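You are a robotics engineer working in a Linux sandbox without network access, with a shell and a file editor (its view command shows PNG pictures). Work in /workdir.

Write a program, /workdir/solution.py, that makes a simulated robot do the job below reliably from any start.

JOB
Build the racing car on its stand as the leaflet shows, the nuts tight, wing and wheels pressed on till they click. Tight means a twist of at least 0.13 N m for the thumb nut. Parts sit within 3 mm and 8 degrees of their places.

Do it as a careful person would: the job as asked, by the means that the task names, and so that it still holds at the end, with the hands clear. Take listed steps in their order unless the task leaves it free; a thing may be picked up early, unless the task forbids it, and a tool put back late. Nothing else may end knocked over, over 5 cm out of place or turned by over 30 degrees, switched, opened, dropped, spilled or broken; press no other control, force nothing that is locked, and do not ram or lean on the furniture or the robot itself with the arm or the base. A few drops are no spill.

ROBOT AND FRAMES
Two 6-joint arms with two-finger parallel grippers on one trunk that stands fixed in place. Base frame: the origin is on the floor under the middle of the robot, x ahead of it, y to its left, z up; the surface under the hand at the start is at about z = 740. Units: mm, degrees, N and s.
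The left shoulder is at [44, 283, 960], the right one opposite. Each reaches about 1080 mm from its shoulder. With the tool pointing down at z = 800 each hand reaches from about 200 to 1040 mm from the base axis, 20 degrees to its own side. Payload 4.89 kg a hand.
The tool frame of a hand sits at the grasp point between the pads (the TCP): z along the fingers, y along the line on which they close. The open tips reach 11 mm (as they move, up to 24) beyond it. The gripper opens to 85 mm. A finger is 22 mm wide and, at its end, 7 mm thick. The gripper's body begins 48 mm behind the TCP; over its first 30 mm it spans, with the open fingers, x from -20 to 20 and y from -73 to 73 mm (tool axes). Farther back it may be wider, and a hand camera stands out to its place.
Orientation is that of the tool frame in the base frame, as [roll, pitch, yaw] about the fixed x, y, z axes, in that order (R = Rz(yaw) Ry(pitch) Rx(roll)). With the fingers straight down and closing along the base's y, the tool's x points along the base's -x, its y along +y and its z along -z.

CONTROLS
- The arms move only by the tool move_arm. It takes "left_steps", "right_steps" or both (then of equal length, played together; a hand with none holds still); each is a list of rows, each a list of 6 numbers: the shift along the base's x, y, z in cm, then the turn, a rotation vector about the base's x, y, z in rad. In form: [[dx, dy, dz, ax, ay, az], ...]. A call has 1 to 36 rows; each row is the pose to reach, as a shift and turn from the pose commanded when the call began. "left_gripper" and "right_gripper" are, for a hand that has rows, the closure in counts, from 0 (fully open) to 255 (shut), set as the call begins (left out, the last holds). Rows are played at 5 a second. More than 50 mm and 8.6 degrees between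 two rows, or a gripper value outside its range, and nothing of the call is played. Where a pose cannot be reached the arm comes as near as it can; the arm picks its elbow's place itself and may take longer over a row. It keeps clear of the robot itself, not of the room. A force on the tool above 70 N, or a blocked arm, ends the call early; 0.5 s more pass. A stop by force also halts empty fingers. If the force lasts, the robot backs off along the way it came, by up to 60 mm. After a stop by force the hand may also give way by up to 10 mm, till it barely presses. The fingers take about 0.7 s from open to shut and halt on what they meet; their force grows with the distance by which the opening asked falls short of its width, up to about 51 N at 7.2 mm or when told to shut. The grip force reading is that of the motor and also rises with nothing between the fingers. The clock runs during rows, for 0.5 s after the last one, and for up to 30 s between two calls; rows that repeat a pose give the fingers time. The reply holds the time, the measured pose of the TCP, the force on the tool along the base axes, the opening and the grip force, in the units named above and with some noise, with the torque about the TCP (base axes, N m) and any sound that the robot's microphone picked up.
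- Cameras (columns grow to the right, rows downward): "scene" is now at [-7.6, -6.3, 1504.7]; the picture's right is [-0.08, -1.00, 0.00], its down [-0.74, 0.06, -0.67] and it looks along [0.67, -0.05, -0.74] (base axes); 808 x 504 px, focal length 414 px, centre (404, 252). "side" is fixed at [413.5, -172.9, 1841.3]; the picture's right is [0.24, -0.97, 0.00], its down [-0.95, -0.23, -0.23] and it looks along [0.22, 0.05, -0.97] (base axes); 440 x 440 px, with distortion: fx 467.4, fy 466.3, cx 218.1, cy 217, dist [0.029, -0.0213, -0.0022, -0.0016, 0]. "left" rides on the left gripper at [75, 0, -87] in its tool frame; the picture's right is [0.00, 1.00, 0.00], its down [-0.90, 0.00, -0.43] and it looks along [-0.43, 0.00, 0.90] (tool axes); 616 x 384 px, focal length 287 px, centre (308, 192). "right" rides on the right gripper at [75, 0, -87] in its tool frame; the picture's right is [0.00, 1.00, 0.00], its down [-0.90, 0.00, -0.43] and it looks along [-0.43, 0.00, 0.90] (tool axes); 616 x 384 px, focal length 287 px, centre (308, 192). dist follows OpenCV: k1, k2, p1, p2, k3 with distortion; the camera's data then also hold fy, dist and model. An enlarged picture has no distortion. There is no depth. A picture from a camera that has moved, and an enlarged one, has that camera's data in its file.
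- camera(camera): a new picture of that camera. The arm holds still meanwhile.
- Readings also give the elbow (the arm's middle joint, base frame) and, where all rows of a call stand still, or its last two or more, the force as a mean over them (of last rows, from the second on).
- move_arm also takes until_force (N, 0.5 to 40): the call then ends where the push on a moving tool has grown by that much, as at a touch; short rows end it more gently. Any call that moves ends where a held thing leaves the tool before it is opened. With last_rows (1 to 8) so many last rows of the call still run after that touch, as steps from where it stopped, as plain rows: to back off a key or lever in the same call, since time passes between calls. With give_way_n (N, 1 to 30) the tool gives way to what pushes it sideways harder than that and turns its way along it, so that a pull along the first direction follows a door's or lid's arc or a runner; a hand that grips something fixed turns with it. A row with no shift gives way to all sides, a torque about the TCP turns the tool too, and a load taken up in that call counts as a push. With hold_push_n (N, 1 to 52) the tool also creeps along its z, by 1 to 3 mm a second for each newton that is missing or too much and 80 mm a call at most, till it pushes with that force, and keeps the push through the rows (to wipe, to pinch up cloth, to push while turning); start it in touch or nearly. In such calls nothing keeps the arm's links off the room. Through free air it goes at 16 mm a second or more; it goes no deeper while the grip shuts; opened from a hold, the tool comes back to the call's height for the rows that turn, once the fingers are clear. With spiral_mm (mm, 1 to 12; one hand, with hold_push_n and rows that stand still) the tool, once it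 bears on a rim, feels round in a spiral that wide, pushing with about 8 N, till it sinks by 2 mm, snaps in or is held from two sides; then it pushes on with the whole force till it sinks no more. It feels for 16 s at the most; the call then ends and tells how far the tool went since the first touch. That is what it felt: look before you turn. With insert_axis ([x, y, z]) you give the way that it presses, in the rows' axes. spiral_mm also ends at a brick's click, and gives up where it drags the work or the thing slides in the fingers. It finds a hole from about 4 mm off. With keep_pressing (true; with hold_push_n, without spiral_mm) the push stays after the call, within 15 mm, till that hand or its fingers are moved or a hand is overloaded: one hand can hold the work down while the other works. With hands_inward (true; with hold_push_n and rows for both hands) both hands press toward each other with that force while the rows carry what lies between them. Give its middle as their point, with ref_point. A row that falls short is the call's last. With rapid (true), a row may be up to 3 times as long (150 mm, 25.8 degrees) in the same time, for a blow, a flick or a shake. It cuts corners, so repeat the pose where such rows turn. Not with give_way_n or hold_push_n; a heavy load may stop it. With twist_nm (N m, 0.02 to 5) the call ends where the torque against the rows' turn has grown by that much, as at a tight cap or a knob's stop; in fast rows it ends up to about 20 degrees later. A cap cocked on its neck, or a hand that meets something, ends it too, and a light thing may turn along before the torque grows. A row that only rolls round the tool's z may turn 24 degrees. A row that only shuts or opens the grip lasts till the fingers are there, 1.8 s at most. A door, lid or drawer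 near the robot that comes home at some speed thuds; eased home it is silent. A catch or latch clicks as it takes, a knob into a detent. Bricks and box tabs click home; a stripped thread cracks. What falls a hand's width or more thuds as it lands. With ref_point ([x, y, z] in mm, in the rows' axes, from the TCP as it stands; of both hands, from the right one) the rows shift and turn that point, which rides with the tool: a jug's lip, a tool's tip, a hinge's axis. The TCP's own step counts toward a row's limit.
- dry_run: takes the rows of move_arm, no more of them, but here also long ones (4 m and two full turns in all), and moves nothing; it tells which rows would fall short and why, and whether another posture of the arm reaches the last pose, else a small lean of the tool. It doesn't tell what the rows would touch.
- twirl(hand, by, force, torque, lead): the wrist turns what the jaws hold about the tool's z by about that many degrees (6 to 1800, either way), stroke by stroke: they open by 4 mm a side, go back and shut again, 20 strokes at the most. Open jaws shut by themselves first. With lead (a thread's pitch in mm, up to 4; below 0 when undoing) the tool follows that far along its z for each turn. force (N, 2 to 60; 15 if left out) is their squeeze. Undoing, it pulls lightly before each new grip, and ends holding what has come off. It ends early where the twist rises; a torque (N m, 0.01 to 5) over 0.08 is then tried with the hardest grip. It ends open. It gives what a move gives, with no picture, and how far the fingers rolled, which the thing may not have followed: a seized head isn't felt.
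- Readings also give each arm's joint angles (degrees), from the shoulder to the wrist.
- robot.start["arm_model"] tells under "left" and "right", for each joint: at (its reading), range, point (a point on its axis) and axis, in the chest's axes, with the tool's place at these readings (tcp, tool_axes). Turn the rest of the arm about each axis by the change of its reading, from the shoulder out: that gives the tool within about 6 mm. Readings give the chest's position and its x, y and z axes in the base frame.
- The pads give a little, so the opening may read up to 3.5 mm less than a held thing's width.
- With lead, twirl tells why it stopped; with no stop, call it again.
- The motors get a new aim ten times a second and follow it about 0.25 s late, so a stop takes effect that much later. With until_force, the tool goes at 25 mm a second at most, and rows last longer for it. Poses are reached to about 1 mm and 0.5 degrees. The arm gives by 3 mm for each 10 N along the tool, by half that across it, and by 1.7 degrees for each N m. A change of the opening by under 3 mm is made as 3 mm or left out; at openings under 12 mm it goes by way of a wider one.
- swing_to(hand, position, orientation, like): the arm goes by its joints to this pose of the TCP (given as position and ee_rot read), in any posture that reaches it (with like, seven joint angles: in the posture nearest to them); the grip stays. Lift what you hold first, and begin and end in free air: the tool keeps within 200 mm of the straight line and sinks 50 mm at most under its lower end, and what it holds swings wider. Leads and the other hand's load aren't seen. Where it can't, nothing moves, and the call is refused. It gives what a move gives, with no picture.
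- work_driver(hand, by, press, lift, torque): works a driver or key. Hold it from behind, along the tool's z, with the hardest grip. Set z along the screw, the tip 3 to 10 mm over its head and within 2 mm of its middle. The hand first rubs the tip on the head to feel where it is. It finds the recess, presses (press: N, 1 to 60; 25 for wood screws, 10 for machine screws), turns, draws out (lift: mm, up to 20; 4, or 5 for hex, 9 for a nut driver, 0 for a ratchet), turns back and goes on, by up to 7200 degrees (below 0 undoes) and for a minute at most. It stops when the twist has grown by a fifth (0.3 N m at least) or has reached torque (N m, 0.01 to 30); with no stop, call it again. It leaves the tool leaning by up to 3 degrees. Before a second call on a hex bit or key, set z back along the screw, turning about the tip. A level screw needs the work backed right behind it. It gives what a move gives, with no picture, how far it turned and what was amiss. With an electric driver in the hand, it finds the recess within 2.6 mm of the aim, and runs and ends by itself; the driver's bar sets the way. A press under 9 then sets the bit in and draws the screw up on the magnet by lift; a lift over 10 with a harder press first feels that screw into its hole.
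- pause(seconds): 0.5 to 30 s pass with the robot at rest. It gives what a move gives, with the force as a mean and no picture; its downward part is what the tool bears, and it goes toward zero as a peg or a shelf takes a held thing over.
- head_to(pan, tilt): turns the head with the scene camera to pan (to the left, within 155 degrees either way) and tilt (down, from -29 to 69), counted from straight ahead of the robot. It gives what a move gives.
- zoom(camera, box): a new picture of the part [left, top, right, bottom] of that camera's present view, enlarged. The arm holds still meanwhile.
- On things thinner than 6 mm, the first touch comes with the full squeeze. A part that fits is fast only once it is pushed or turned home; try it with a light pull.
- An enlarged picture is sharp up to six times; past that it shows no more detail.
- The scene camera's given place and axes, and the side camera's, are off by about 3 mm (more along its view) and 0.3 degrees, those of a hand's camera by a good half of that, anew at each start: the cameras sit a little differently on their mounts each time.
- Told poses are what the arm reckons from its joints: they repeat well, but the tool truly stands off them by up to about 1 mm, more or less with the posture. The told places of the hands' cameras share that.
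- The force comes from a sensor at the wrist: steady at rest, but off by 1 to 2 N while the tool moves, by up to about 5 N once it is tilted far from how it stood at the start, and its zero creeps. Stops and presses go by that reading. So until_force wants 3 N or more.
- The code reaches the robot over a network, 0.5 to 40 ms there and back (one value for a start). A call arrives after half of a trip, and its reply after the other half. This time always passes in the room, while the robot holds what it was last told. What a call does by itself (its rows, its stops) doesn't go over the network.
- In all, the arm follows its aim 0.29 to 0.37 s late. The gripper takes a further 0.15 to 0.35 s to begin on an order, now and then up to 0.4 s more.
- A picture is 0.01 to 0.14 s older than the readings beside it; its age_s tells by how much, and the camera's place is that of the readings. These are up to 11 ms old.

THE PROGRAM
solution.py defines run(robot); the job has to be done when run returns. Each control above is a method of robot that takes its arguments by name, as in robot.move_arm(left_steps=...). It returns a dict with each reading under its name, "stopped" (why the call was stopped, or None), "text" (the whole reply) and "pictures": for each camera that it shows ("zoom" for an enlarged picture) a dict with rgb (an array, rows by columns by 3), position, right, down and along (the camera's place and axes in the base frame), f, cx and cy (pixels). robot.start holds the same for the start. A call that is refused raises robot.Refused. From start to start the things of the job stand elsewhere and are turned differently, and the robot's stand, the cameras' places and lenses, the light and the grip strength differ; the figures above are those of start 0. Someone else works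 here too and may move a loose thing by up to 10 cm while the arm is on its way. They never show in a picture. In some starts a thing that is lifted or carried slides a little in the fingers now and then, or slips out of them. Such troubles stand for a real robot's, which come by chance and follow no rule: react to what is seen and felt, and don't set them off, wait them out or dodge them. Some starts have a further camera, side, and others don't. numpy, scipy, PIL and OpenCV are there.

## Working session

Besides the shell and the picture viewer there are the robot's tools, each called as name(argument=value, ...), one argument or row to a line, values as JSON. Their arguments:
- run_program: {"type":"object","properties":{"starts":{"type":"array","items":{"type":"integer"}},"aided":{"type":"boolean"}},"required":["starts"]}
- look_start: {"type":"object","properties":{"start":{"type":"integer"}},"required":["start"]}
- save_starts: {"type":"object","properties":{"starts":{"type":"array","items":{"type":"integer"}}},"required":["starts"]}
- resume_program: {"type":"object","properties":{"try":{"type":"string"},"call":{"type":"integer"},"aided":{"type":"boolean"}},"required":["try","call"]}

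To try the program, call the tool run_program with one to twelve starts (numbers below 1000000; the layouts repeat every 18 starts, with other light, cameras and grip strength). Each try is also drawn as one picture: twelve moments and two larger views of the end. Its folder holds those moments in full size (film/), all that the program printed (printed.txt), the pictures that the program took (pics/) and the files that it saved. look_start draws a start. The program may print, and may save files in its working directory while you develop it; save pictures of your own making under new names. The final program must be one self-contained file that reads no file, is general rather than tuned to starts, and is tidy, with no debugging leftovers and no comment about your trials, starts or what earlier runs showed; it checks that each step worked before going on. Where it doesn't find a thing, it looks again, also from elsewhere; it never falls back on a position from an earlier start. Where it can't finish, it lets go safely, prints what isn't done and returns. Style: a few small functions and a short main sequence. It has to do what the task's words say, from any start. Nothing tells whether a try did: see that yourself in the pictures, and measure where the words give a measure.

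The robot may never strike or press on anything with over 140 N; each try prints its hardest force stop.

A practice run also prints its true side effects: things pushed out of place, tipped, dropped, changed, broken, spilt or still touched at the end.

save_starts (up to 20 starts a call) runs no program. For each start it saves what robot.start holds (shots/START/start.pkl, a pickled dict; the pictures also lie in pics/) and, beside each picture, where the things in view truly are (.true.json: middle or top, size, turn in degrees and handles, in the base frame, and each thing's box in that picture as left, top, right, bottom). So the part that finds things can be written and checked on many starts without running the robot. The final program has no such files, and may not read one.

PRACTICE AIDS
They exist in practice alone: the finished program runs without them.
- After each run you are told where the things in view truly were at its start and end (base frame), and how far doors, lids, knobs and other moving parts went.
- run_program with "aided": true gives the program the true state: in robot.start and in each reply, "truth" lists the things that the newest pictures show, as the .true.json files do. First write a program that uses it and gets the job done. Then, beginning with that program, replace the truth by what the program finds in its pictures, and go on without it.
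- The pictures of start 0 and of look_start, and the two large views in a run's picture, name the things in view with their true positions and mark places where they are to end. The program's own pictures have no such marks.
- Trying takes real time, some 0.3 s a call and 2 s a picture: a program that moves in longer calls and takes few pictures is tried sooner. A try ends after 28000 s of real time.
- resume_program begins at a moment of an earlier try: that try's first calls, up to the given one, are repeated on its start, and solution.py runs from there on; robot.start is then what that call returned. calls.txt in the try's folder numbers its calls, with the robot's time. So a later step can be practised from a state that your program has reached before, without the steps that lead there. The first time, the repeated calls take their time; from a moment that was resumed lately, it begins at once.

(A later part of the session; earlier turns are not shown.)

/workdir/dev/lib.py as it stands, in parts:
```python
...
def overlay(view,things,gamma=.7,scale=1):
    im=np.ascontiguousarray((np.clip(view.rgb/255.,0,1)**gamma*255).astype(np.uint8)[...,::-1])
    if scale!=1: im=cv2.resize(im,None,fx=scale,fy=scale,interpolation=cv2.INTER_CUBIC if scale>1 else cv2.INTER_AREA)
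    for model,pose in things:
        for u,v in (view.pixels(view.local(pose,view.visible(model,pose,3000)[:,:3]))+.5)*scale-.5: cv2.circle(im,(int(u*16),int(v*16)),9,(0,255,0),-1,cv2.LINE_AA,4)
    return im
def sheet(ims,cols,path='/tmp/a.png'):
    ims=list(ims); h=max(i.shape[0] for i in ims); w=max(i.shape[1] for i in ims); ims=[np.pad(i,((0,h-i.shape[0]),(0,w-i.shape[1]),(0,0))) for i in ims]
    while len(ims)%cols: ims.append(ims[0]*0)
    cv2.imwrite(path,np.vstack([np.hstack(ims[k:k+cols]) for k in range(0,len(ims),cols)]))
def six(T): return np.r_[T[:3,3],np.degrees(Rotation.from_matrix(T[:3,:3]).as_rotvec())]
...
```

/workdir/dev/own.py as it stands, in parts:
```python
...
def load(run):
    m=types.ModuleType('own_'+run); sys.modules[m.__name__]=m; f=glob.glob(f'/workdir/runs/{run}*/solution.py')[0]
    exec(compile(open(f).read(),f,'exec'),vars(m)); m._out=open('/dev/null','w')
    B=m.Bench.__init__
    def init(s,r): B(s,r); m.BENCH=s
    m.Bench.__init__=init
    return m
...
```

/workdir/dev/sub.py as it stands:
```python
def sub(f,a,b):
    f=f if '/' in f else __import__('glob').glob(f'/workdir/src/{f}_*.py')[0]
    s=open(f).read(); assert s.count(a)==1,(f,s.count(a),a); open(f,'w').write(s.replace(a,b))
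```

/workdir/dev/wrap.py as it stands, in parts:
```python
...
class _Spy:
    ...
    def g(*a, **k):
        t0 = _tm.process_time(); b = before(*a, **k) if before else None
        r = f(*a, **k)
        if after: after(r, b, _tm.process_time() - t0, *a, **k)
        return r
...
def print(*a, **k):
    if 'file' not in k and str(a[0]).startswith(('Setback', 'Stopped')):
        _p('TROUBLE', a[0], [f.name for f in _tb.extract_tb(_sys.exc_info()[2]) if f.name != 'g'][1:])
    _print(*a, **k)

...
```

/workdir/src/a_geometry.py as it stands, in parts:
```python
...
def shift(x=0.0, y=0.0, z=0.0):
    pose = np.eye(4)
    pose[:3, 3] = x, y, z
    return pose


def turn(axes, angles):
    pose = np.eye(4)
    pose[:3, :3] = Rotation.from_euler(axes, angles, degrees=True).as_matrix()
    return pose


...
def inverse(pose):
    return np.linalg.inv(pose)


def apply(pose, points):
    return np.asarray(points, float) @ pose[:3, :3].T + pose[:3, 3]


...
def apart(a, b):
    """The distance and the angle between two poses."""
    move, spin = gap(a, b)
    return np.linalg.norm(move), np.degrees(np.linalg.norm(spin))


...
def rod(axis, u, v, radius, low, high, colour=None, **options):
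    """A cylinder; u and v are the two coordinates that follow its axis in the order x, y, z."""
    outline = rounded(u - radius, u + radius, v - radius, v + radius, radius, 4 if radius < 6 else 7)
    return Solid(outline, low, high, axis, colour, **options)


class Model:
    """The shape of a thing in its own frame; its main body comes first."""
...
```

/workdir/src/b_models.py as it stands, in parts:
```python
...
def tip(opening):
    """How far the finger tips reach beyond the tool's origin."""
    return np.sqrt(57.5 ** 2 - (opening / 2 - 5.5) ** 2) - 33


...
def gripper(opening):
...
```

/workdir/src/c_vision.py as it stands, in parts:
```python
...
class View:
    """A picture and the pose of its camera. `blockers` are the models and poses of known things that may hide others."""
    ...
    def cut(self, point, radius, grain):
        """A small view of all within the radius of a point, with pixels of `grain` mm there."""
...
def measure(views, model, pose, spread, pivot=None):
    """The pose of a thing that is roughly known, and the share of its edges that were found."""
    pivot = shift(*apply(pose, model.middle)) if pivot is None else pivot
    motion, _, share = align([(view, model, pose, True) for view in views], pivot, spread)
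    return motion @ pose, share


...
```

View /tmp/a.png

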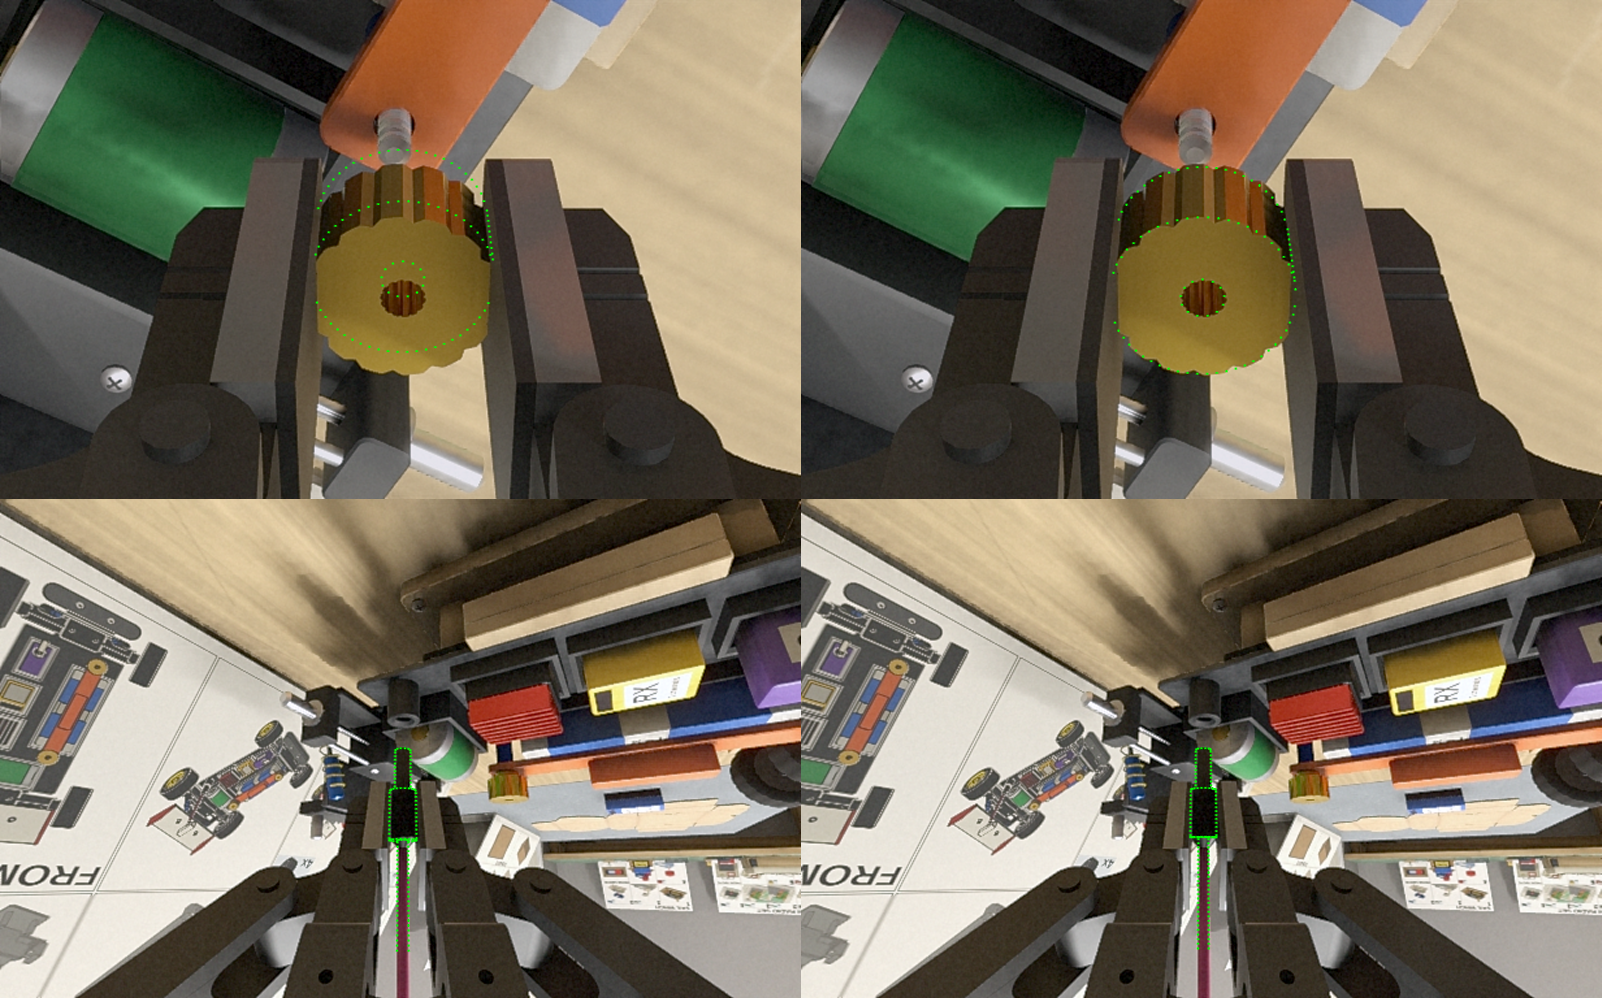

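```bash
cd /workdir/dev && cat > /tmp/e.py <<'EOF'
# real slides: change of the held thing's true offset from the tool between free-air calls
import pickle,glob,numpy as np
from scipy.spatial.transform import Rotation as R
np.set_printoptions(suppress=True,precision=1)
for f in sorted(glob.glob('/workdir/runs/04[57]*/log.pkl')+glob.glob('/workdir/runs/025*/log.pkl')):
    L=pickle.load(open(f,'rb'))
    for s in ('left','right'):
        prev=None
        for n,(name,a,r) in enumerate(L):
            if s+'_position' not in r or not r.get('truth'): continue
            P=np.array(r[s+'_position']); M=R.from_euler('xyz',r[s+'_ee_rot'],degrees=True).as_matrix()
            near=[(np.linalg.norm(t['centre']-P),t) for t in r['truth'] if 'board' not in t['name']]
            d,t=min(near,key=lambda x:x[0]) if near else (999,None)
            if r[s+'_grip_force']<20 or d>75 or r[s+'_opening']<2: prev=None; continue
            o=M.T@(np.array(t['centre'])-P)
            if prev and prev[0]==t['name'] and np.linalg.norm(o-prev[1])>1.9 and np.linalg.norm(r[s+'_contact_force'])<3.5 and name=='move_arm' and 'until_force' not in a and np.linalg.norm(P-prev[3])>15:
                print(f.split('/')[-2][4:],n,s,t['name'],'slide',o-prev[1],'tilt',prev[2],t.get('tilt'),'tool z',M[2].round(2))
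            prev=(t['name'],o,t.get('tilt'),P)
EOF
python3 /tmp/e.py
```

```text
start50 116 right small receiver slide [1.2 0.2 2.5] tilt 0 0 tool z [ 0. -0. -1.]
start50 214 right car motor slide [-0.7  0.2  2.1] tilt 0 0 tool z [ 0. -0. -1.]
start53 390 right rear wing slide [ 1.  -0.1  2.5] tilt 0 3 tool z [-0.3  0.  -1. ]
start56 396 right thumb nut slide [ 0.8 -0.5 -2. ] tilt 0 0 tool z [ 0.  0. -1.]
```

```bash
cd /workdir/dev && cat > /tmp/e.py <<'EOF'
from lib import *
import lib,pickle,glob
D={}
for f in sorted(glob.glob('/tmp/hold_*.pkl')):
  for run,n,k,vs,tool,w,op,prior,post in pickle.load(open(f,'rb')):
    if k in('nut','aerial') and (run,n)!=('047_start56',399): D.setdefault(k,[]).append((run,n,vs,tool,w,op,prior))
def ev(k,model):
    S=[];Z=[]
    for run,n,vs,tool,w,op,prior in D[k]:
        known=tool@inverse(prior); pivot=tool@shift(z=tip(w)-5)
        views=[View(np.float32(a),f,c,p,[(gripper(round(op)),tool),(model,known)]) for a,f,c,p in vs]
        S.append(measure(views,model,known,(1,.4,.3,.3,1,.3),pivot)[1])
        p=measure(views,model,known,(4,.5,4,.5,6,.5),pivot)[0]; Z.append(six(inverse(pivot)@p@inverse(known)@pivot)[2])
    return f'{np.mean(S):.3f}',np.round(S,2) if k=='aerial' else '',np.round(Z,1)
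def A(a=3,b=4.9,c=1.9,d=2.5,z0=16,z1=34): return Model(rod("z",0,0,a,0,z0),rod("z",0,0,b,z0,z1,"dark"),rod("z",0,0,c,z1,112,"pink"),rod("z",0,0,d,112,120,"dark"))
print([(r,n) for r,n,*_ in D['aerial']])
for kw in ({},dict(c=1.7),dict(c=1.5),dict(c=1.3),dict(b=4.7),dict(b=4.5),dict(a=2.8),dict(a=2.6),dict(d=2.3),dict(d=2.7),dict(z1=33),dict(z1=35)): print(kw,*ev('aerial',A(**kw)))
def N(r=9.3,h=2.2,top=12.9): return Model(rod("z", 0, 0, r, 2.9, top, "yellow"),rod("z", 0, 0, 6, 0, 2.9, "brass"),rod("z", 0, 0, h, top+.05, top+.05), spacing=1.0)
for kw in ({},dict(r=9.15),dict(r=9.0),dict(h=2.1),dict(h=2.3)): print(kw,*ev('nut',N(**kw)))
EOF
OMP_NUM_THREADS=1 PYTHONPATH=.:$PYTHONPATH python3 /tmp/e.py
```

```text
[('045_start50', 372), ('047_start54', 409), ('047_start55', 663), ('047_start56', 470), ('047_start56', 749), ('047_start56', 1039)]
{} 0.500 [0.47 0.52 0.51 0.54 0.48 0.49] [ 0.4  1.   0.6  5.1  5.7 -0.8]
{'c': 1.7} 0.485 [0.39 0.41 0.46 0.6  0.56 0.49] [ 3.4  2.5  0.1  4.6  4.9 -0.8]
{'c': 1.5} 0.472 [0.43 0.46 0.41 0.51 0.54 0.48] [ 4.2  3.  -1.6  3.9  4.5 -0.1]
{'c': 1.3} 0.436 [0.48 0.47 0.39 0.41 0.42 0.45] [ 2.1  1.4  1.6  4.1  4.4 -2.4]
{'b': 4.7} 0.505 [0.49 0.51 0.51 0.57 0.52 0.44] [-1.5  1.3  0.5  5.6  5.4 -1. ]
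{'b': 4.5} 0.511 [0.49 0.54 0.51 0.55 0.55 0.44] [-2.   0.4 -0.7  5.3  4.8 -2.7]
{'a': 2.8} 0.517 [0.48 0.52 0.51 0.55 0.51 0.51] [-1.7  1.2  0.7  4.7  5.3 -0.8]
{'a': 2.6} 0.525 [0.49 0.52 0.52 0.57 0.54 0.51] [-1.7  1.1  0.6  4.9  4.8 -0.7]
{'d': 2.3} 0.505 [0.49 0.53 0.52 0.54 0.48 0.48] [-0.2 -1.4  0.5  5.1  5.7 -1.5]
{'d': 2.7} 0.515 [0.48 0.51 0.52 0.54 0.48 0.55] [1.4 0.5 0.1 5.1 5.7 0.5]
{'z1': 33} 0.521 [0.47 0.52 0.5  0.61 0.53 0.49] [ 1.8  1.1  0.9  1.4  1.9 -0.7]
{'z1': 35} 0.500 [0.47 0.51 0.5  0.56 0.48 0.49] [ 1.6  1.1  0.7  9.4  9.4 -1.3]
{} 0.553  [ 1.7  1.7  0.4  2.5 -1.2  1.2  1.   0.7 -0.7  0.7  0.7  0.7  0.4]
{'r': 9.15} 0.546  [ 0.7  0.6 -0.4  1.8 -1.   0.1  0.1  0.3 -1.2 -0.1  0.8 -0.8 -0.6]
{'r': 9.0} 0.518  [-0.7 -0.7 -0.3  1.  -1.  -1.1 -0.9 -1.  -0.7 -1.1 -0.1 -2.1 -1.8]
{'h': 2.1} 0.572  [ 1.7  1.6  0.1  2.5 -1.3  1.2  1.   0.6 -0.8  0.6  0.5  0.7  0.4]
{'h': 2.3} 0.538  [ 1.8  1.7  0.6  2.6 -0.9  1.3  1.1  0.8 -0.6  0.7  0.9  0.7  0.5]
```

```bash
cd /workdir/dev && sed -i '/^print(\[(r,n)/,$d' /tmp/e.py && cat >> /tmp/e.py <<'EOF'
def A(a=3,b=4.9,c=1.9,d=2.5,z0=16,z1=33,z2=112,z3=120): return Model(rod("z",0,0,a,0,z0),rod("z",0,0,b,z0,z1,"dark"),rod("z",0,0,c,z1,z2,"pink"),rod("z",0,0,d,z2,z3,"dark"))
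p=dict(a=2.8,b=4.8,c=1.9,d=2.6,z0=16,z1=33,z2=112,z3=120); st=dict(a=.15,b=.15,c=.1,d=.15,z0=.4,z1=.4,z2=.7,z3=.7)
best=float(ev('aerial',A(**p))[0])
for it in range(2):
    for k in p:
        for s in (-1,1):
            while True:
                q=dict(p); q[k]+=s*st[k]; v=float(ev('aerial',A(**q))[0])
                if v>best+.002: best,p=v,q
                else: break
    print(best,p,*ev('aerial',A(**p)),flush=True)
import cv2
run,n,vs,tool,w,op,prior=D['aerial'][3]
ims=[]
for i in (3,5,1):
    run,n,vs,tool,w,op,prior=D['aerial'][i]; a,f,c,P=vs[1]; known=tool@inverse(prior); m=A(**p)
    v=View(np.float32(a),f,c,P,[(gripper(round(op)),tool)]); pose=measure([v],m,known,(1,.4,.3,.3,1,.3),tool@shift(z=tip(w)-5))[0]
    pt=v.cut(apply(pose,(0,0,25 if i!=1 else 95)),32,.11); ims.append(overlay(pt,[(m,pose)],.5))
sheet(ims,3)
EOF
OMP_NUM_THREADS=1 PYTHONPATH=.:$PYTHONPATH python3 /tmp/e.py
```

```text
0.594 {'a': 2.65, 'b': 4.199999999999998, 'c': 1.7999999999999998, 'd': 2.75, 'z0': 16, 'z1': 33, 'z2': 112.7, 'z3': 120} 0.594 [0.51 0.53 0.52 0.77 0.75 0.49] [-2.7  1.2 -1.2  0.3 -0.1 -0.5]
0.594 {'a': 2.65, 'b': 4.199999999999998, 'c': 1.7999999999999998, 'd': 2.75, 'z0': 16, 'z1': 33, 'z2': 112.7, 'z3': 120} 0.594 [0.51 0.53 0.52 0.77 0.75 0.49] [-2.7  1.2 -1.2  0.3 -0.1 -0.5]
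```

View /tmp/a.png

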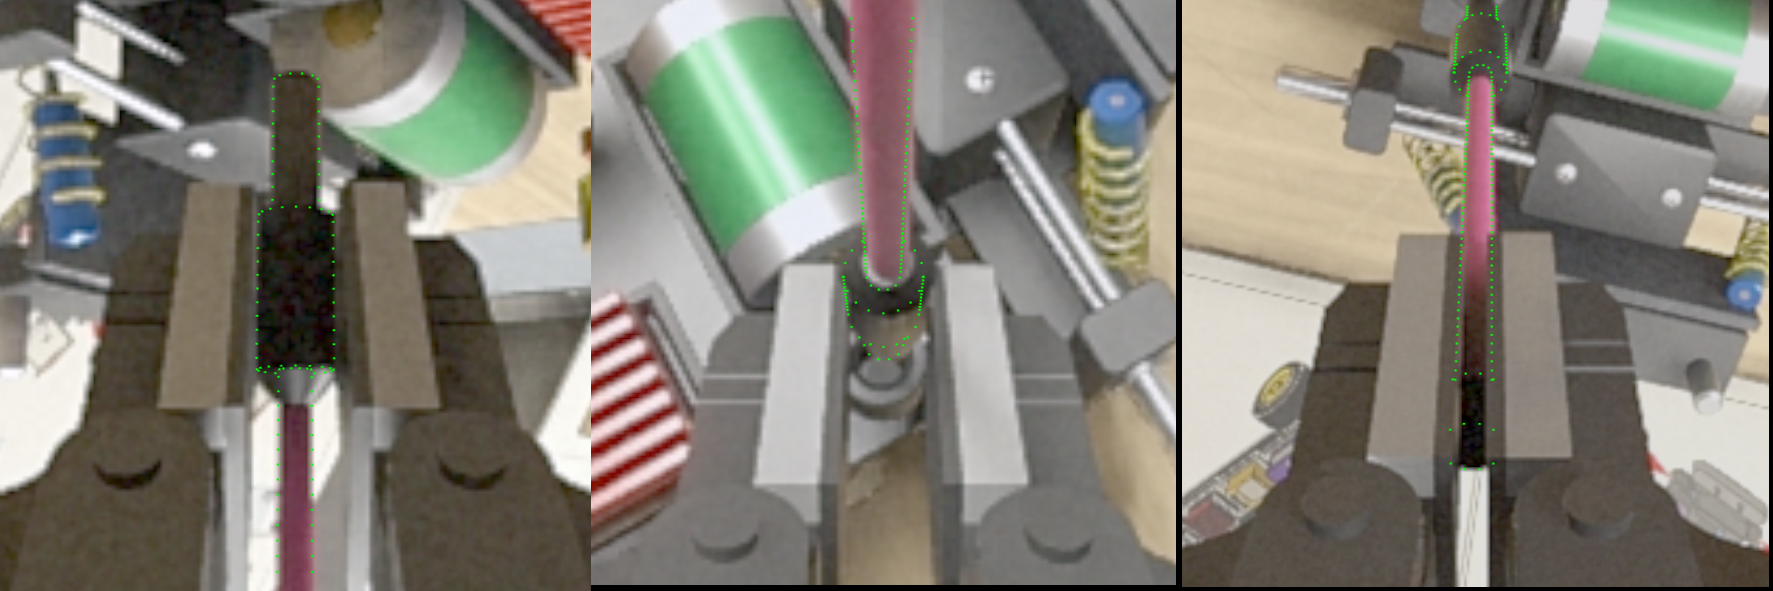

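```bash
cd /workdir/dev && python3 - <<'EOF'
from sub import sub
sub('b','''AERIAL = Model(rod("z", 0, 0, 3, 0, 16), rod("z", 0, 0, 4.9, 16, 34, "dark"),
               rod("z", 0, 0, 1.9, 34, 112, "pink"), rod("z", 0, 0, 2.5, 112, 120, "dark"))''',
'''AERIAL = Model(rod("z", 0, 0, 2.7, 0, 16), rod("z", 0, 0, 4.45, 16, 33, "dark"), rod("z", 0, 0, 3, 33, 36, edges=False),
               rod("z", 0, 0, 1.85, 36, 112.5, "pink"), rod("z", 0, 0, 2.1, 112.5, 120, "dark"))''')
sub('b','''NUT = Model(rod("z", 0, 0, 9.3, 2.9, 12.9, "yellow"),
            *[rod("z", 0, 0, 9.3, z, z, "brass", edges=False) for z in (2.9, 12.9)], rod("z", 0, 0, 6, 0, 2.9, "brass"),
            rod("z", 0, 0, 2.2, 12.95, 12.95), rod("z", 0, 0, 2.2, -0.05, -0.05, facing=-1), spacing=1.0)''',
'''NUT = Model(rod("z", 0, 0, 9.2, 2.9, 12.9, "yellow"),
            *[rod("z", 0, 0, 9.2, z, z, "brass", edges=False) for z in (2.9, 12.9)], rod("z", 0, 0, 6, 0, 2.9, "brass"),
            rod("z", 0, 0, 2.1, 12.95, 12.95), rod("z", 0, 0, 2.1, -0.05, -0.05, facing=-1), spacing=1.0)''')
EOF
cat > /tmp/e.py <<'EOF'
from lib import *
import lib,pickle,glob
P=(1,.4,.3,.3,1,.3)
def old(views,model,known,pivot):
    pose,share=measure(views,model,known,P,pivot)
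    slid,better=measure(views,model,known,(4,.5,4,.5,6,.5),pivot)
    if better>share+.03 and max(apart(slid,pose))>2: pose=measure(views,model,slid,(1,.4,1,.3,2,.3),pivot)[0]
    return pose
def new(views,model,known,pivot):
    pose,share=measure(views,model,known,(.7,.4,.3,.3,1,.3),pivot)
    for gain,spread in ((.01,(.4,.4,3,.4,3,.4)),(.1,(4,.5,4,.5,6,.5))):
        slid,better=measure(views,model,known,spread,pivot)
        d,a=apart(inverse(pivot)@slid@inverse(known)@pivot,np.eye(4))
        if better>share+gain and (d>1.3 or a>2.5): pose,share=slid,better
    return pose
R={}
for f in sorted(glob.glob('/tmp/hold_*.pkl'))[int(sys.argv[1])::2]:
  for run,n,k,vs,tool,w,op,prior,post in pickle.load(open(f,'rb')):
    kind=getattr(lib,k); model=kind.model; known=tool@inverse(prior); pivot=tool@shift(z=tip(w)-5)
    views=[View(np.float32(a),f,c,p,[(gripper(round(op)),tool),(model,known)]) for a,f,c,p in vs]
    d=lambda p: six(inverse(pivot)@p@inverse(known)@pivot)[[0,2,4]].round(1)
    row=[d(measure(views,model,known,P,pivot)[0])]
    for dz,dy in ((0,0),(2.5,0),(4,3)):
        k2=pivot@shift(z=-dz)@turn('y',dy)@inverse(pivot)@known
        row+=['|']+[d(g(views,model,k2,pivot)) for g in (old,new)]
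    print(run[-2:],n,k[:5].ljust(5),*[x if isinstance(x,str) else '%4.1f %4.1f %4.1f ;'%tuple(x) for x in row],flush=True)
EOF
export OMP_NUM_THREADS=1; PYTHONPATH=.:$PYTHONPATH python3 /tmp/e.py 0 > /tmp/e1.txt & PYTHONPATH=.:$PYTHONPATH python3 /tmp/e.py 1 > /tmp/e2.txt; wait; cat /tmp/e1.txt /tmp/e2.txt | sort -k3,3 -s | grep -v "chass\|contr\|strap\|batte"
```

```text
54 409 aeria  0.0 -0.0 -0.2 ; |  0.0 -0.0 -0.2 ;  0.0  0.0 -0.2 ; |  0.2 -2.5  0.4 ;  0.2 -2.5  0.4 ; | -0.1 -3.9  1.3 ; -0.1 -4.0  1.3 ;
56 470 aeria -0.1  0.0  0.5 ; | -1.4  1.2  4.2 ; -0.1  0.0  0.5 ; | -1.2  0.9  4.1 ; -0.1 -0.2  1.9 ; | -1.3  0.9  4.5 ; -0.1 -0.5  3.3 ;
56 749 aeria -0.5 -0.0  0.4 ; | -1.5  0.7  4.5 ; -0.4 -0.0  0.4 ; | -1.3  0.5  3.8 ; -0.2 -0.7  1.6 ; | -1.3  0.5  4.1 ; -0.1 -1.0  2.8 ;
56 1039 aeria -0.9 -0.1 -0.7 ; | -0.9 -0.1 -0.7 ; -0.8 -0.1 -0.7 ; |  0.7 -2.6 -0.0 ;  0.6 -2.6 -0.1 ; |  1.6 -4.0  0.7 ; -0.4 -2.4  2.0 ;
50 372 aeria  0.1  0.0 -0.1 ; |  0.1  0.0 -0.1 ;  0.0  0.0 -0.1 ; |  0.3 -2.5  0.5 ; -0.1 -3.8  1.2 ; |  0.0 -4.0  1.4 ;  0.0 -4.0  1.4 ;
55 663 aeria  0.1 -0.0 -0.3 ; |  0.1 -0.0 -0.3 ;  0.1 -0.0 -0.2 ; |  0.4 -2.5  0.3 ;  0.1 -0.1 -0.2 ; | -0.2 -4.0  1.4 ; -0.1 -4.0  1.4 ;
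54 476 bumpe -0.6  0.0  0.2 ; | -0.6  0.0  0.2 ; -0.5  0.0  0.2 ; | -0.7  0.3  0.1 ; -0.3 -0.4  0.4 ; | -0.7  0.2  0.1 ; -0.1 -0.6  0.6 ;
56 185 bumpe -0.1  0.0 -0.4 ; | -0.1  0.0 -0.4 ; -0.1  0.0 -0.4 ; | -0.5  0.8 -1.1 ; -0.1  0.0 -0.6 ; | -0.1  0.1 -0.7 ;  0.2 -0.5 -0.2 ;
50 442 bumpe -0.8  0.1  0.2 ; | -0.8  0.1  0.2 ; -0.7  0.0  0.2 ; | -1.4  0.9 -0.2 ; -0.4 -0.4  0.5 ; | -1.3  0.8 -0.1 ; -0.2 -0.6  0.7 ;
55 729 bumpe -0.7  0.2  0.5 ; | -0.7  0.2  0.5 ; -0.7  0.2  0.6 ; | -1.6  1.4 -0.0 ; -0.6  0.0  0.7 ; | -1.6  1.4 -0.0 ; -0.4 -0.2  0.9 ;
36 141 motor -0.0  0.2  1.1 ; | -0.0  0.2  1.1 ; -0.0  0.2  1.1 ; | -0.3  0.6  1.1 ; -0.2  0.4  1.2 ; | -0.3  0.6  1.1 ; -0.0  0.3  1.3 ;
36 207 motor  0.0  0.2  0.6 ; |  0.0  0.2  0.6 ;  0.0  0.2  0.6 ; | -0.2  0.5  0.6 ; -0.1  0.3  0.6 ; | -0.2  0.5  0.6 ;  0.0  0.2  0.8 ;
36 339 motor -1.0  0.2 -0.1 ; | -1.0  0.2 -0.1 ; -0.9  0.2 -0.2 ; | -0.4 -0.9  0.1 ; -0.6  0.3 -2.8 ; | -1.2  0.3  1.0 ; -0.8  0.2 -0.9 ;
54 141 motor -0.1  0.2  0.3 ; | -0.1  0.2  0.3 ; -0.1  0.2  0.4 ; | -0.3  0.4  0.3 ; -0.2  0.3  0.4 ; | -0.3  0.4  0.3 ; -0.1  0.2  0.5 ;
54 285 motor -0.2  0.4 -0.1 ; | -0.2  0.4 -0.1 ; -0.2  0.4 -0.1 ; | -0.2  0.6 -0.7 ; -0.2  0.6 -1.0 ; | -0.3  0.6  0.0 ; -0.3  0.5  0.6 ;
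56 141 motor  0.6  0.7  0.2 ; | -0.4  2.0  3.5 ; -0.1  1.9  0.2 ; | -0.4  2.0  3.7 ; -0.1  1.9  0.6 ; | -0.4  2.0  4.0 ; -0.2  1.8  4.0 ;
56 309 motor  0.1  0.1 -0.1 ; |  0.1  0.1 -0.1 ;  0.1  0.1 -0.0 ; | -0.4 -1.7 -0.1 ;  0.1  0.1 -0.1 ; |  0.3  0.1 -1.4 ;  0.0  0.0  0.9 ;
50 217 motor -0.2  1.5 -0.0 ; | -0.2  1.5 -0.0 ; -0.4  2.1 -2.0 ; | -0.8  2.1  1.0 ; -0.4  2.1 -1.6 ; | -0.9  2.1  1.6 ; -0.7  2.0  0.8 ;
55 541 motor -0.3  0.2 -0.1 ; | -0.3  0.2 -0.1 ; -0.3  0.2 -0.1 ; | -0.4  0.3 -0.4 ; -0.3  0.3 -1.0 ; | -0.4  0.3 -0.0 ; -0.4  0.2  0.5 ;
36 163 nut   -0.1  0.0 -0.4 ; | -0.1  0.0 -0.4 ; -0.1  0.0 -0.3 ; | -0.7  0.9 -1.9 ; -0.1 -0.0 -1.0 ; | -0.6  0.7 -1.7 ;  0.1 -0.3 -0.1 ;
36 185 nut   -0.1  0.0 -0.5 ; | -0.1  0.0 -0.5 ; -0.1  0.0 -0.5 ; | -0.7  0.8 -2.2 ; -0.0 -0.2 -1.3 ; | -0.5  0.6 -2.0 ;  0.2 -0.4 -0.5 ;
54 163 nut   -0.0  0.0 -0.3 ; | -0.0  0.0 -0.3 ; -0.0  0.0 -0.3 ; | -0.3  0.4 -1.3 ;  0.0 -0.1 -0.9 ; | -0.2  0.3 -1.2 ;  0.2 -0.3 -0.2 ;
54 185 nut   -0.1  0.0 -0.4 ; | -0.1  0.0 -0.4 ; -0.1  0.0 -0.4 ; | -0.4  0.3 -1.6 ;  0.0 -0.2 -1.1 ; | -0.3  0.2 -1.5 ;  0.2 -0.4 -0.4 ;
54 349 nut   -0.2 -0.1 -0.8 ; | -0.2 -0.1 -0.8 ; -0.2 -0.1 -0.8 ; |  1.4 -2.3 -0.6 ;  1.4 -2.3 -0.7 ; |  0.4 -1.0 -1.9 ;  0.4 -0.9 -1.4 ;
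54 378 nut   -0.1 -0.1 -1.0 ; | -0.1 -0.1 -1.0 ;  0.1 -0.5 -2.6 ; |  1.5 -2.4 -0.7 ;  0.2 -0.7 -2.5 ; |  0.6 -1.2 -2.1 ;  0.5 -1.0 -2.0 ;
56 374 nut    0.0 -0.1 -1.2 ; |  0.0 -0.1 -1.2 ;  0.0 -0.1 -1.2 ; |  1.5 -2.2 -0.5 ;  1.5 -2.1 -0.6 ; |  0.8 -1.1 -1.1 ;  0.5 -0.8 -1.3 ;
56 399 nut   -1.7 -0.2  0.1 ; |  0.5 -4.1 -1.7 ;  0.1 -3.4 -1.9 ; | -0.3 -2.7 -1.0 ; -0.3 -2.7 -1.0 ; |  0.6 -4.1 -1.7 ;  0.4 -3.9 -1.5 ;
50 282 nut   -0.4 -0.0 -1.0 ; | -0.4 -0.0 -1.0 ; -0.4 -0.1 -1.0 ; | -0.4 -0.2 -2.8 ;  0.0 -0.7 -2.1 ; | -0.4 -0.3 -2.8 ;  0.3 -1.1 -1.4 ;
50 311 nut   -0.1  0.1 -0.4 ; | -1.4  2.0 -2.2 ; -0.1  0.0 -0.4 ; | -1.2  1.7 -2.0 ; -0.1  0.1 -0.9 ; | -1.0  1.3 -1.7 ;  0.2 -0.3 -0.2 ;
50 332 nut   -0.1 -0.1 -1.0 ; | -0.1 -0.1 -1.0 ; -0.1 -0.1 -1.0 ; |  1.5 -2.3 -0.9 ;  0.2 -0.7 -2.4 ; |  0.4 -0.9 -2.5 ;  0.4 -0.9 -2.0 ;
55 436 nut   -0.2 -0.0 -0.2 ; | -0.2 -0.0 -0.2 ; -0.2 -0.0 -0.2 ; | -0.2 -0.0 -0.8 ;  0.0 -0.4 -0.5 ; | -0.1 -0.2 -0.7 ;  0.2 -0.6  0.3 ;
55 607 nut   -0.3 -0.0 -1.2 ; | -0.3 -0.0 -1.2 ; -0.3 -0.0 -1.2 ; | -0.8  0.6 -2.7 ; -0.1 -0.4 -1.8 ; | -0.8  0.5 -2.7 ;  0.1 -0.7 -1.3 ;
55 635 nut    0.0 -0.0 -0.7 ; |  0.0 -0.0 -0.7 ;  0.0 -0.0 -0.7 ; |  0.3 -0.6 -2.1 ;  0.2 -0.4 -2.0 ; |  0.4 -0.7 -2.0 ;  0.4 -0.6 -1.4 ;
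36 297 recei -0.2 -0.1  0.4 ; | -0.2 -0.1  0.4 ; -0.1 -0.1  0.4 ; |  1.3 -2.0  1.3 ; -0.0 -0.3  0.5 ; | -0.0 -0.3  0.5 ;  0.1 -0.4  0.6 ;
54 244 recei  0.1 -0.0  0.2 ; |  0.1 -0.0  0.2 ;  0.1 -0.0  0.2 ; |  0.2 -0.1  0.2 ;  0.1 -0.0  0.2 ; |  0.2 -0.2  0.3 ;  0.2 -0.2  0.3 ;
56 163 recei -0.2 -0.1 -0.8 ; | -0.2 -0.1 -0.8 ; -0.2 -0.1 -0.8 ; | -0.1 -0.3 -1.3 ;  0.0 -0.4 -1.1 ; | -0.1 -0.3 -1.3 ;  0.2 -0.6 -0.8 ;
56 267 recei -0.1 -0.3  0.1 ; | -0.1 -0.3  0.1 ; -0.1 -0.3  0.1 ; |  1.2 -2.0  1.0 ;  0.1 -0.6  0.1 ; |  0.2 -0.7  0.2 ;  0.2 -0.7  0.3 ;
50 119 recei  1.2  0.4  1.4 ; |  1.2  0.4  1.4 ;  0.0  1.9  0.4 ; | -0.0  1.9  0.4 ;  0.0  1.9  0.4 ; | -1.0  2.4  9.2 ;  0.1  1.8  0.4 ;
55 195 recei -0.4  0.2  0.2 ; | -0.4  0.2  0.2 ; -0.4  0.2  0.2 ; | -1.3  1.5  0.2 ; -0.5  0.5  0.8 ; | -1.4  1.7  7.7 ; -0.6  0.8  7.9 ;
55 501 recei -0.2  0.2  0.3 ; | -0.2  0.2  0.3 ; -0.2  0.2  0.3 ; | -0.3  0.3  0.2 ; -0.2  0.2  0.3 ; | -0.3  0.3  0.2 ; -0.1  0.2  0.3 ;
36 318 servo  0.3 -0.2  0.3 ; |  0.3 -0.2  0.3 ;  0.3 -0.2  0.3 ; |  0.9 -2.5 -1.1 ;  0.9 -2.5 -1.1 ; | -0.9  1.0 -0.5 ;  0.7 -0.7  0.6 ;
54 264 servo  0.1  0.0  0.2 ; |  0.1  0.0  0.2 ;  0.2  0.0  0.3 ; |  1.1 -2.5 -0.8 ;  1.0 -2.5 -0.9 ; | -0.5  0.7 -0.2 ;  0.5 -0.3  0.5 ;
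56 288 servo  0.6  0.1 -0.4 ; |  0.6  0.1 -0.4 ;  0.5  0.2 -0.4 ; |  1.6 -2.6  0.5 ;  0.1  1.0 -0.2 ; | -1.1 -4.0  3.5 ; -1.0 -4.1  3.5 ;
50 199 servo -0.4  0.4 -0.1 ; | -0.4  0.4 -0.1 ; -0.4  0.3 -0.1 ; | -0.8  0.9 -0.2 ; -0.6  0.7 -0.0 ; | -0.8  0.9 -0.2 ; -0.4  0.5  0.1 ;
55 523 servo -0.7  0.3 -0.3 ; | -0.7  0.3 -0.3 ; -0.7  0.2 -0.3 ; | -1.1  0.8 -0.4 ;  0.5 -2.4 -0.8 ; | -1.1  0.8 -0.4 ;  0.3 -0.7  0.6 ;
54 496 wheel -0.9  0.3 -1.1 ; | -0.9  0.3 -1.1 ; -0.9  0.3 -1.1 ; |  0.2 -2.6  1.0 ; -0.9  0.4 -1.2 ; | -1.2  0.7 -1.1 ; -0.9  0.4 -1.2 ;
54 562 wheel -0.2  0.2 -1.0 ; | -0.2  0.2 -1.0 ; -0.2  0.2 -1.0 ; | -0.2  0.3 -1.0 ; -0.2  0.2 -1.0 ; | -0.2  0.3 -1.0 ; -0.1  0.2 -1.0 ;
54 726 wheel -1.1  0.2 -0.9 ; | -1.1  0.2 -0.9 ; -1.1  0.3 -0.8 ; |  0.0 -2.7  0.9 ;  0.0 -2.7  0.8 ; | -1.4  0.8 -0.5 ; -1.1  0.2 -0.9 ;
54 800 wheel  0.1  0.1 -0.2 ; |  0.1  0.1 -0.2 ;  0.1  0.1 -0.2 ; |  1.3 -2.2 -0.8 ;  1.2 -2.1 -0.8 ; |  0.7 -0.2 -2.7 ;  0.1  0.0 -0.3 ;
50 481 wheel -0.8  0.3 -0.7 ; | -0.8  0.3 -0.7 ; -0.7  0.3 -0.7 ; |  0.6 -2.9  1.3 ;  0.6 -2.9  1.3 ; | -1.2  0.9 -0.2 ; -0.7  0.3 -0.7 ;
50 527 wheel -0.3  0.4 -1.1 ; | -0.3  0.4 -1.1 ; -0.3  0.4 -1.1 ; | -0.4  0.6 -1.0 ; -0.3  0.5 -1.0 ; | -0.4  0.6 -1.0 ; -0.3  0.5 -1.0 ;
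50 575 wheel -1.2  0.3 -0.3 ; | -1.2  0.3 -0.3 ; -1.1  0.2 -0.3 ; |  0.1 -2.2 -0.8 ;  0.1 -2.2 -0.8 ; | -1.4  0.6 -0.1 ; -0.9 -0.1 -0.7 ;
50 663 wheel -0.3  0.0 -0.0 ; | -0.3  0.0 -0.0 ; -0.3  0.0 -0.0 ; |  0.9 -2.1 -0.8 ;  0.8 -2.1 -0.8 ; | -0.3  0.0 -0.1 ; -0.2 -0.1 -0.2 ;
55 758 wheel -1.5  0.5 -1.0 ; | -1.5  0.5 -1.0 ; -1.6  0.8 -1.3 ; | -2.0  1.3 -1.0 ; -1.5  0.7 -1.3 ; | -2.0  1.3 -1.0 ; -1.5  0.8 -1.3 ;
55 804 wheel  0.2  0.3 -0.9 ; |  0.2  0.3 -0.9 ;  0.2  0.3 -0.9 ; |  0.1  0.4 -0.9 ;  0.1  0.5 -0.9 ; |  0.1  0.4 -0.9 ;  0.1  0.4 -0.9 ;
55 852 wheel -1.1  0.4 -1.0 ; | -1.1  0.4 -1.0 ; -1.1  0.3 -1.1 ; |  0.2 -2.2 -1.3 ;  0.2 -2.2 -1.3 ; | -1.5  1.0 -0.6 ; -1.1  0.5 -1.0 ;
55 897 wheel  0.1  0.2 -0.1 ; |  0.1  0.2 -0.1 ;  0.1  0.2 -0.1 ; |  1.2 -2.0 -0.8 ;  1.2 -2.0 -0.8 ; |  0.0  0.3 -0.1 ;  0.0  0.3 -0.1 ;
54 430 wing  -0.3  0.6 -0.8 ; | -0.3  0.6 -0.8 ; -0.3  0.6 -0.8 ; | -0.4  0.7 -1.0 ; -0.4  0.7 -1.0 ; | -0.4  0.7 -1.0 ; -0.4  0.7 -0.9 ;
50 391 wing  -0.5  0.4 -0.9 ; | -0.5  0.4 -0.9 ; -0.5  0.4 -0.9 ; | -0.5  0.4 -1.0 ; -0.5  0.4 -1.0 ; | -0.5  0.4 -1.0 ; -0.5  0.4 -0.9 ;
55 684 wing  -0.8  1.0  0.1 ; | -0.8  1.0  0.1 ; -0.8  1.2 -0.3 ; | -0.9  1.2  0.0 ; -0.8  1.2 -0.2 ; | -0.9  1.2 -0.0 ; -0.8  1.2 -0.0 ;
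```

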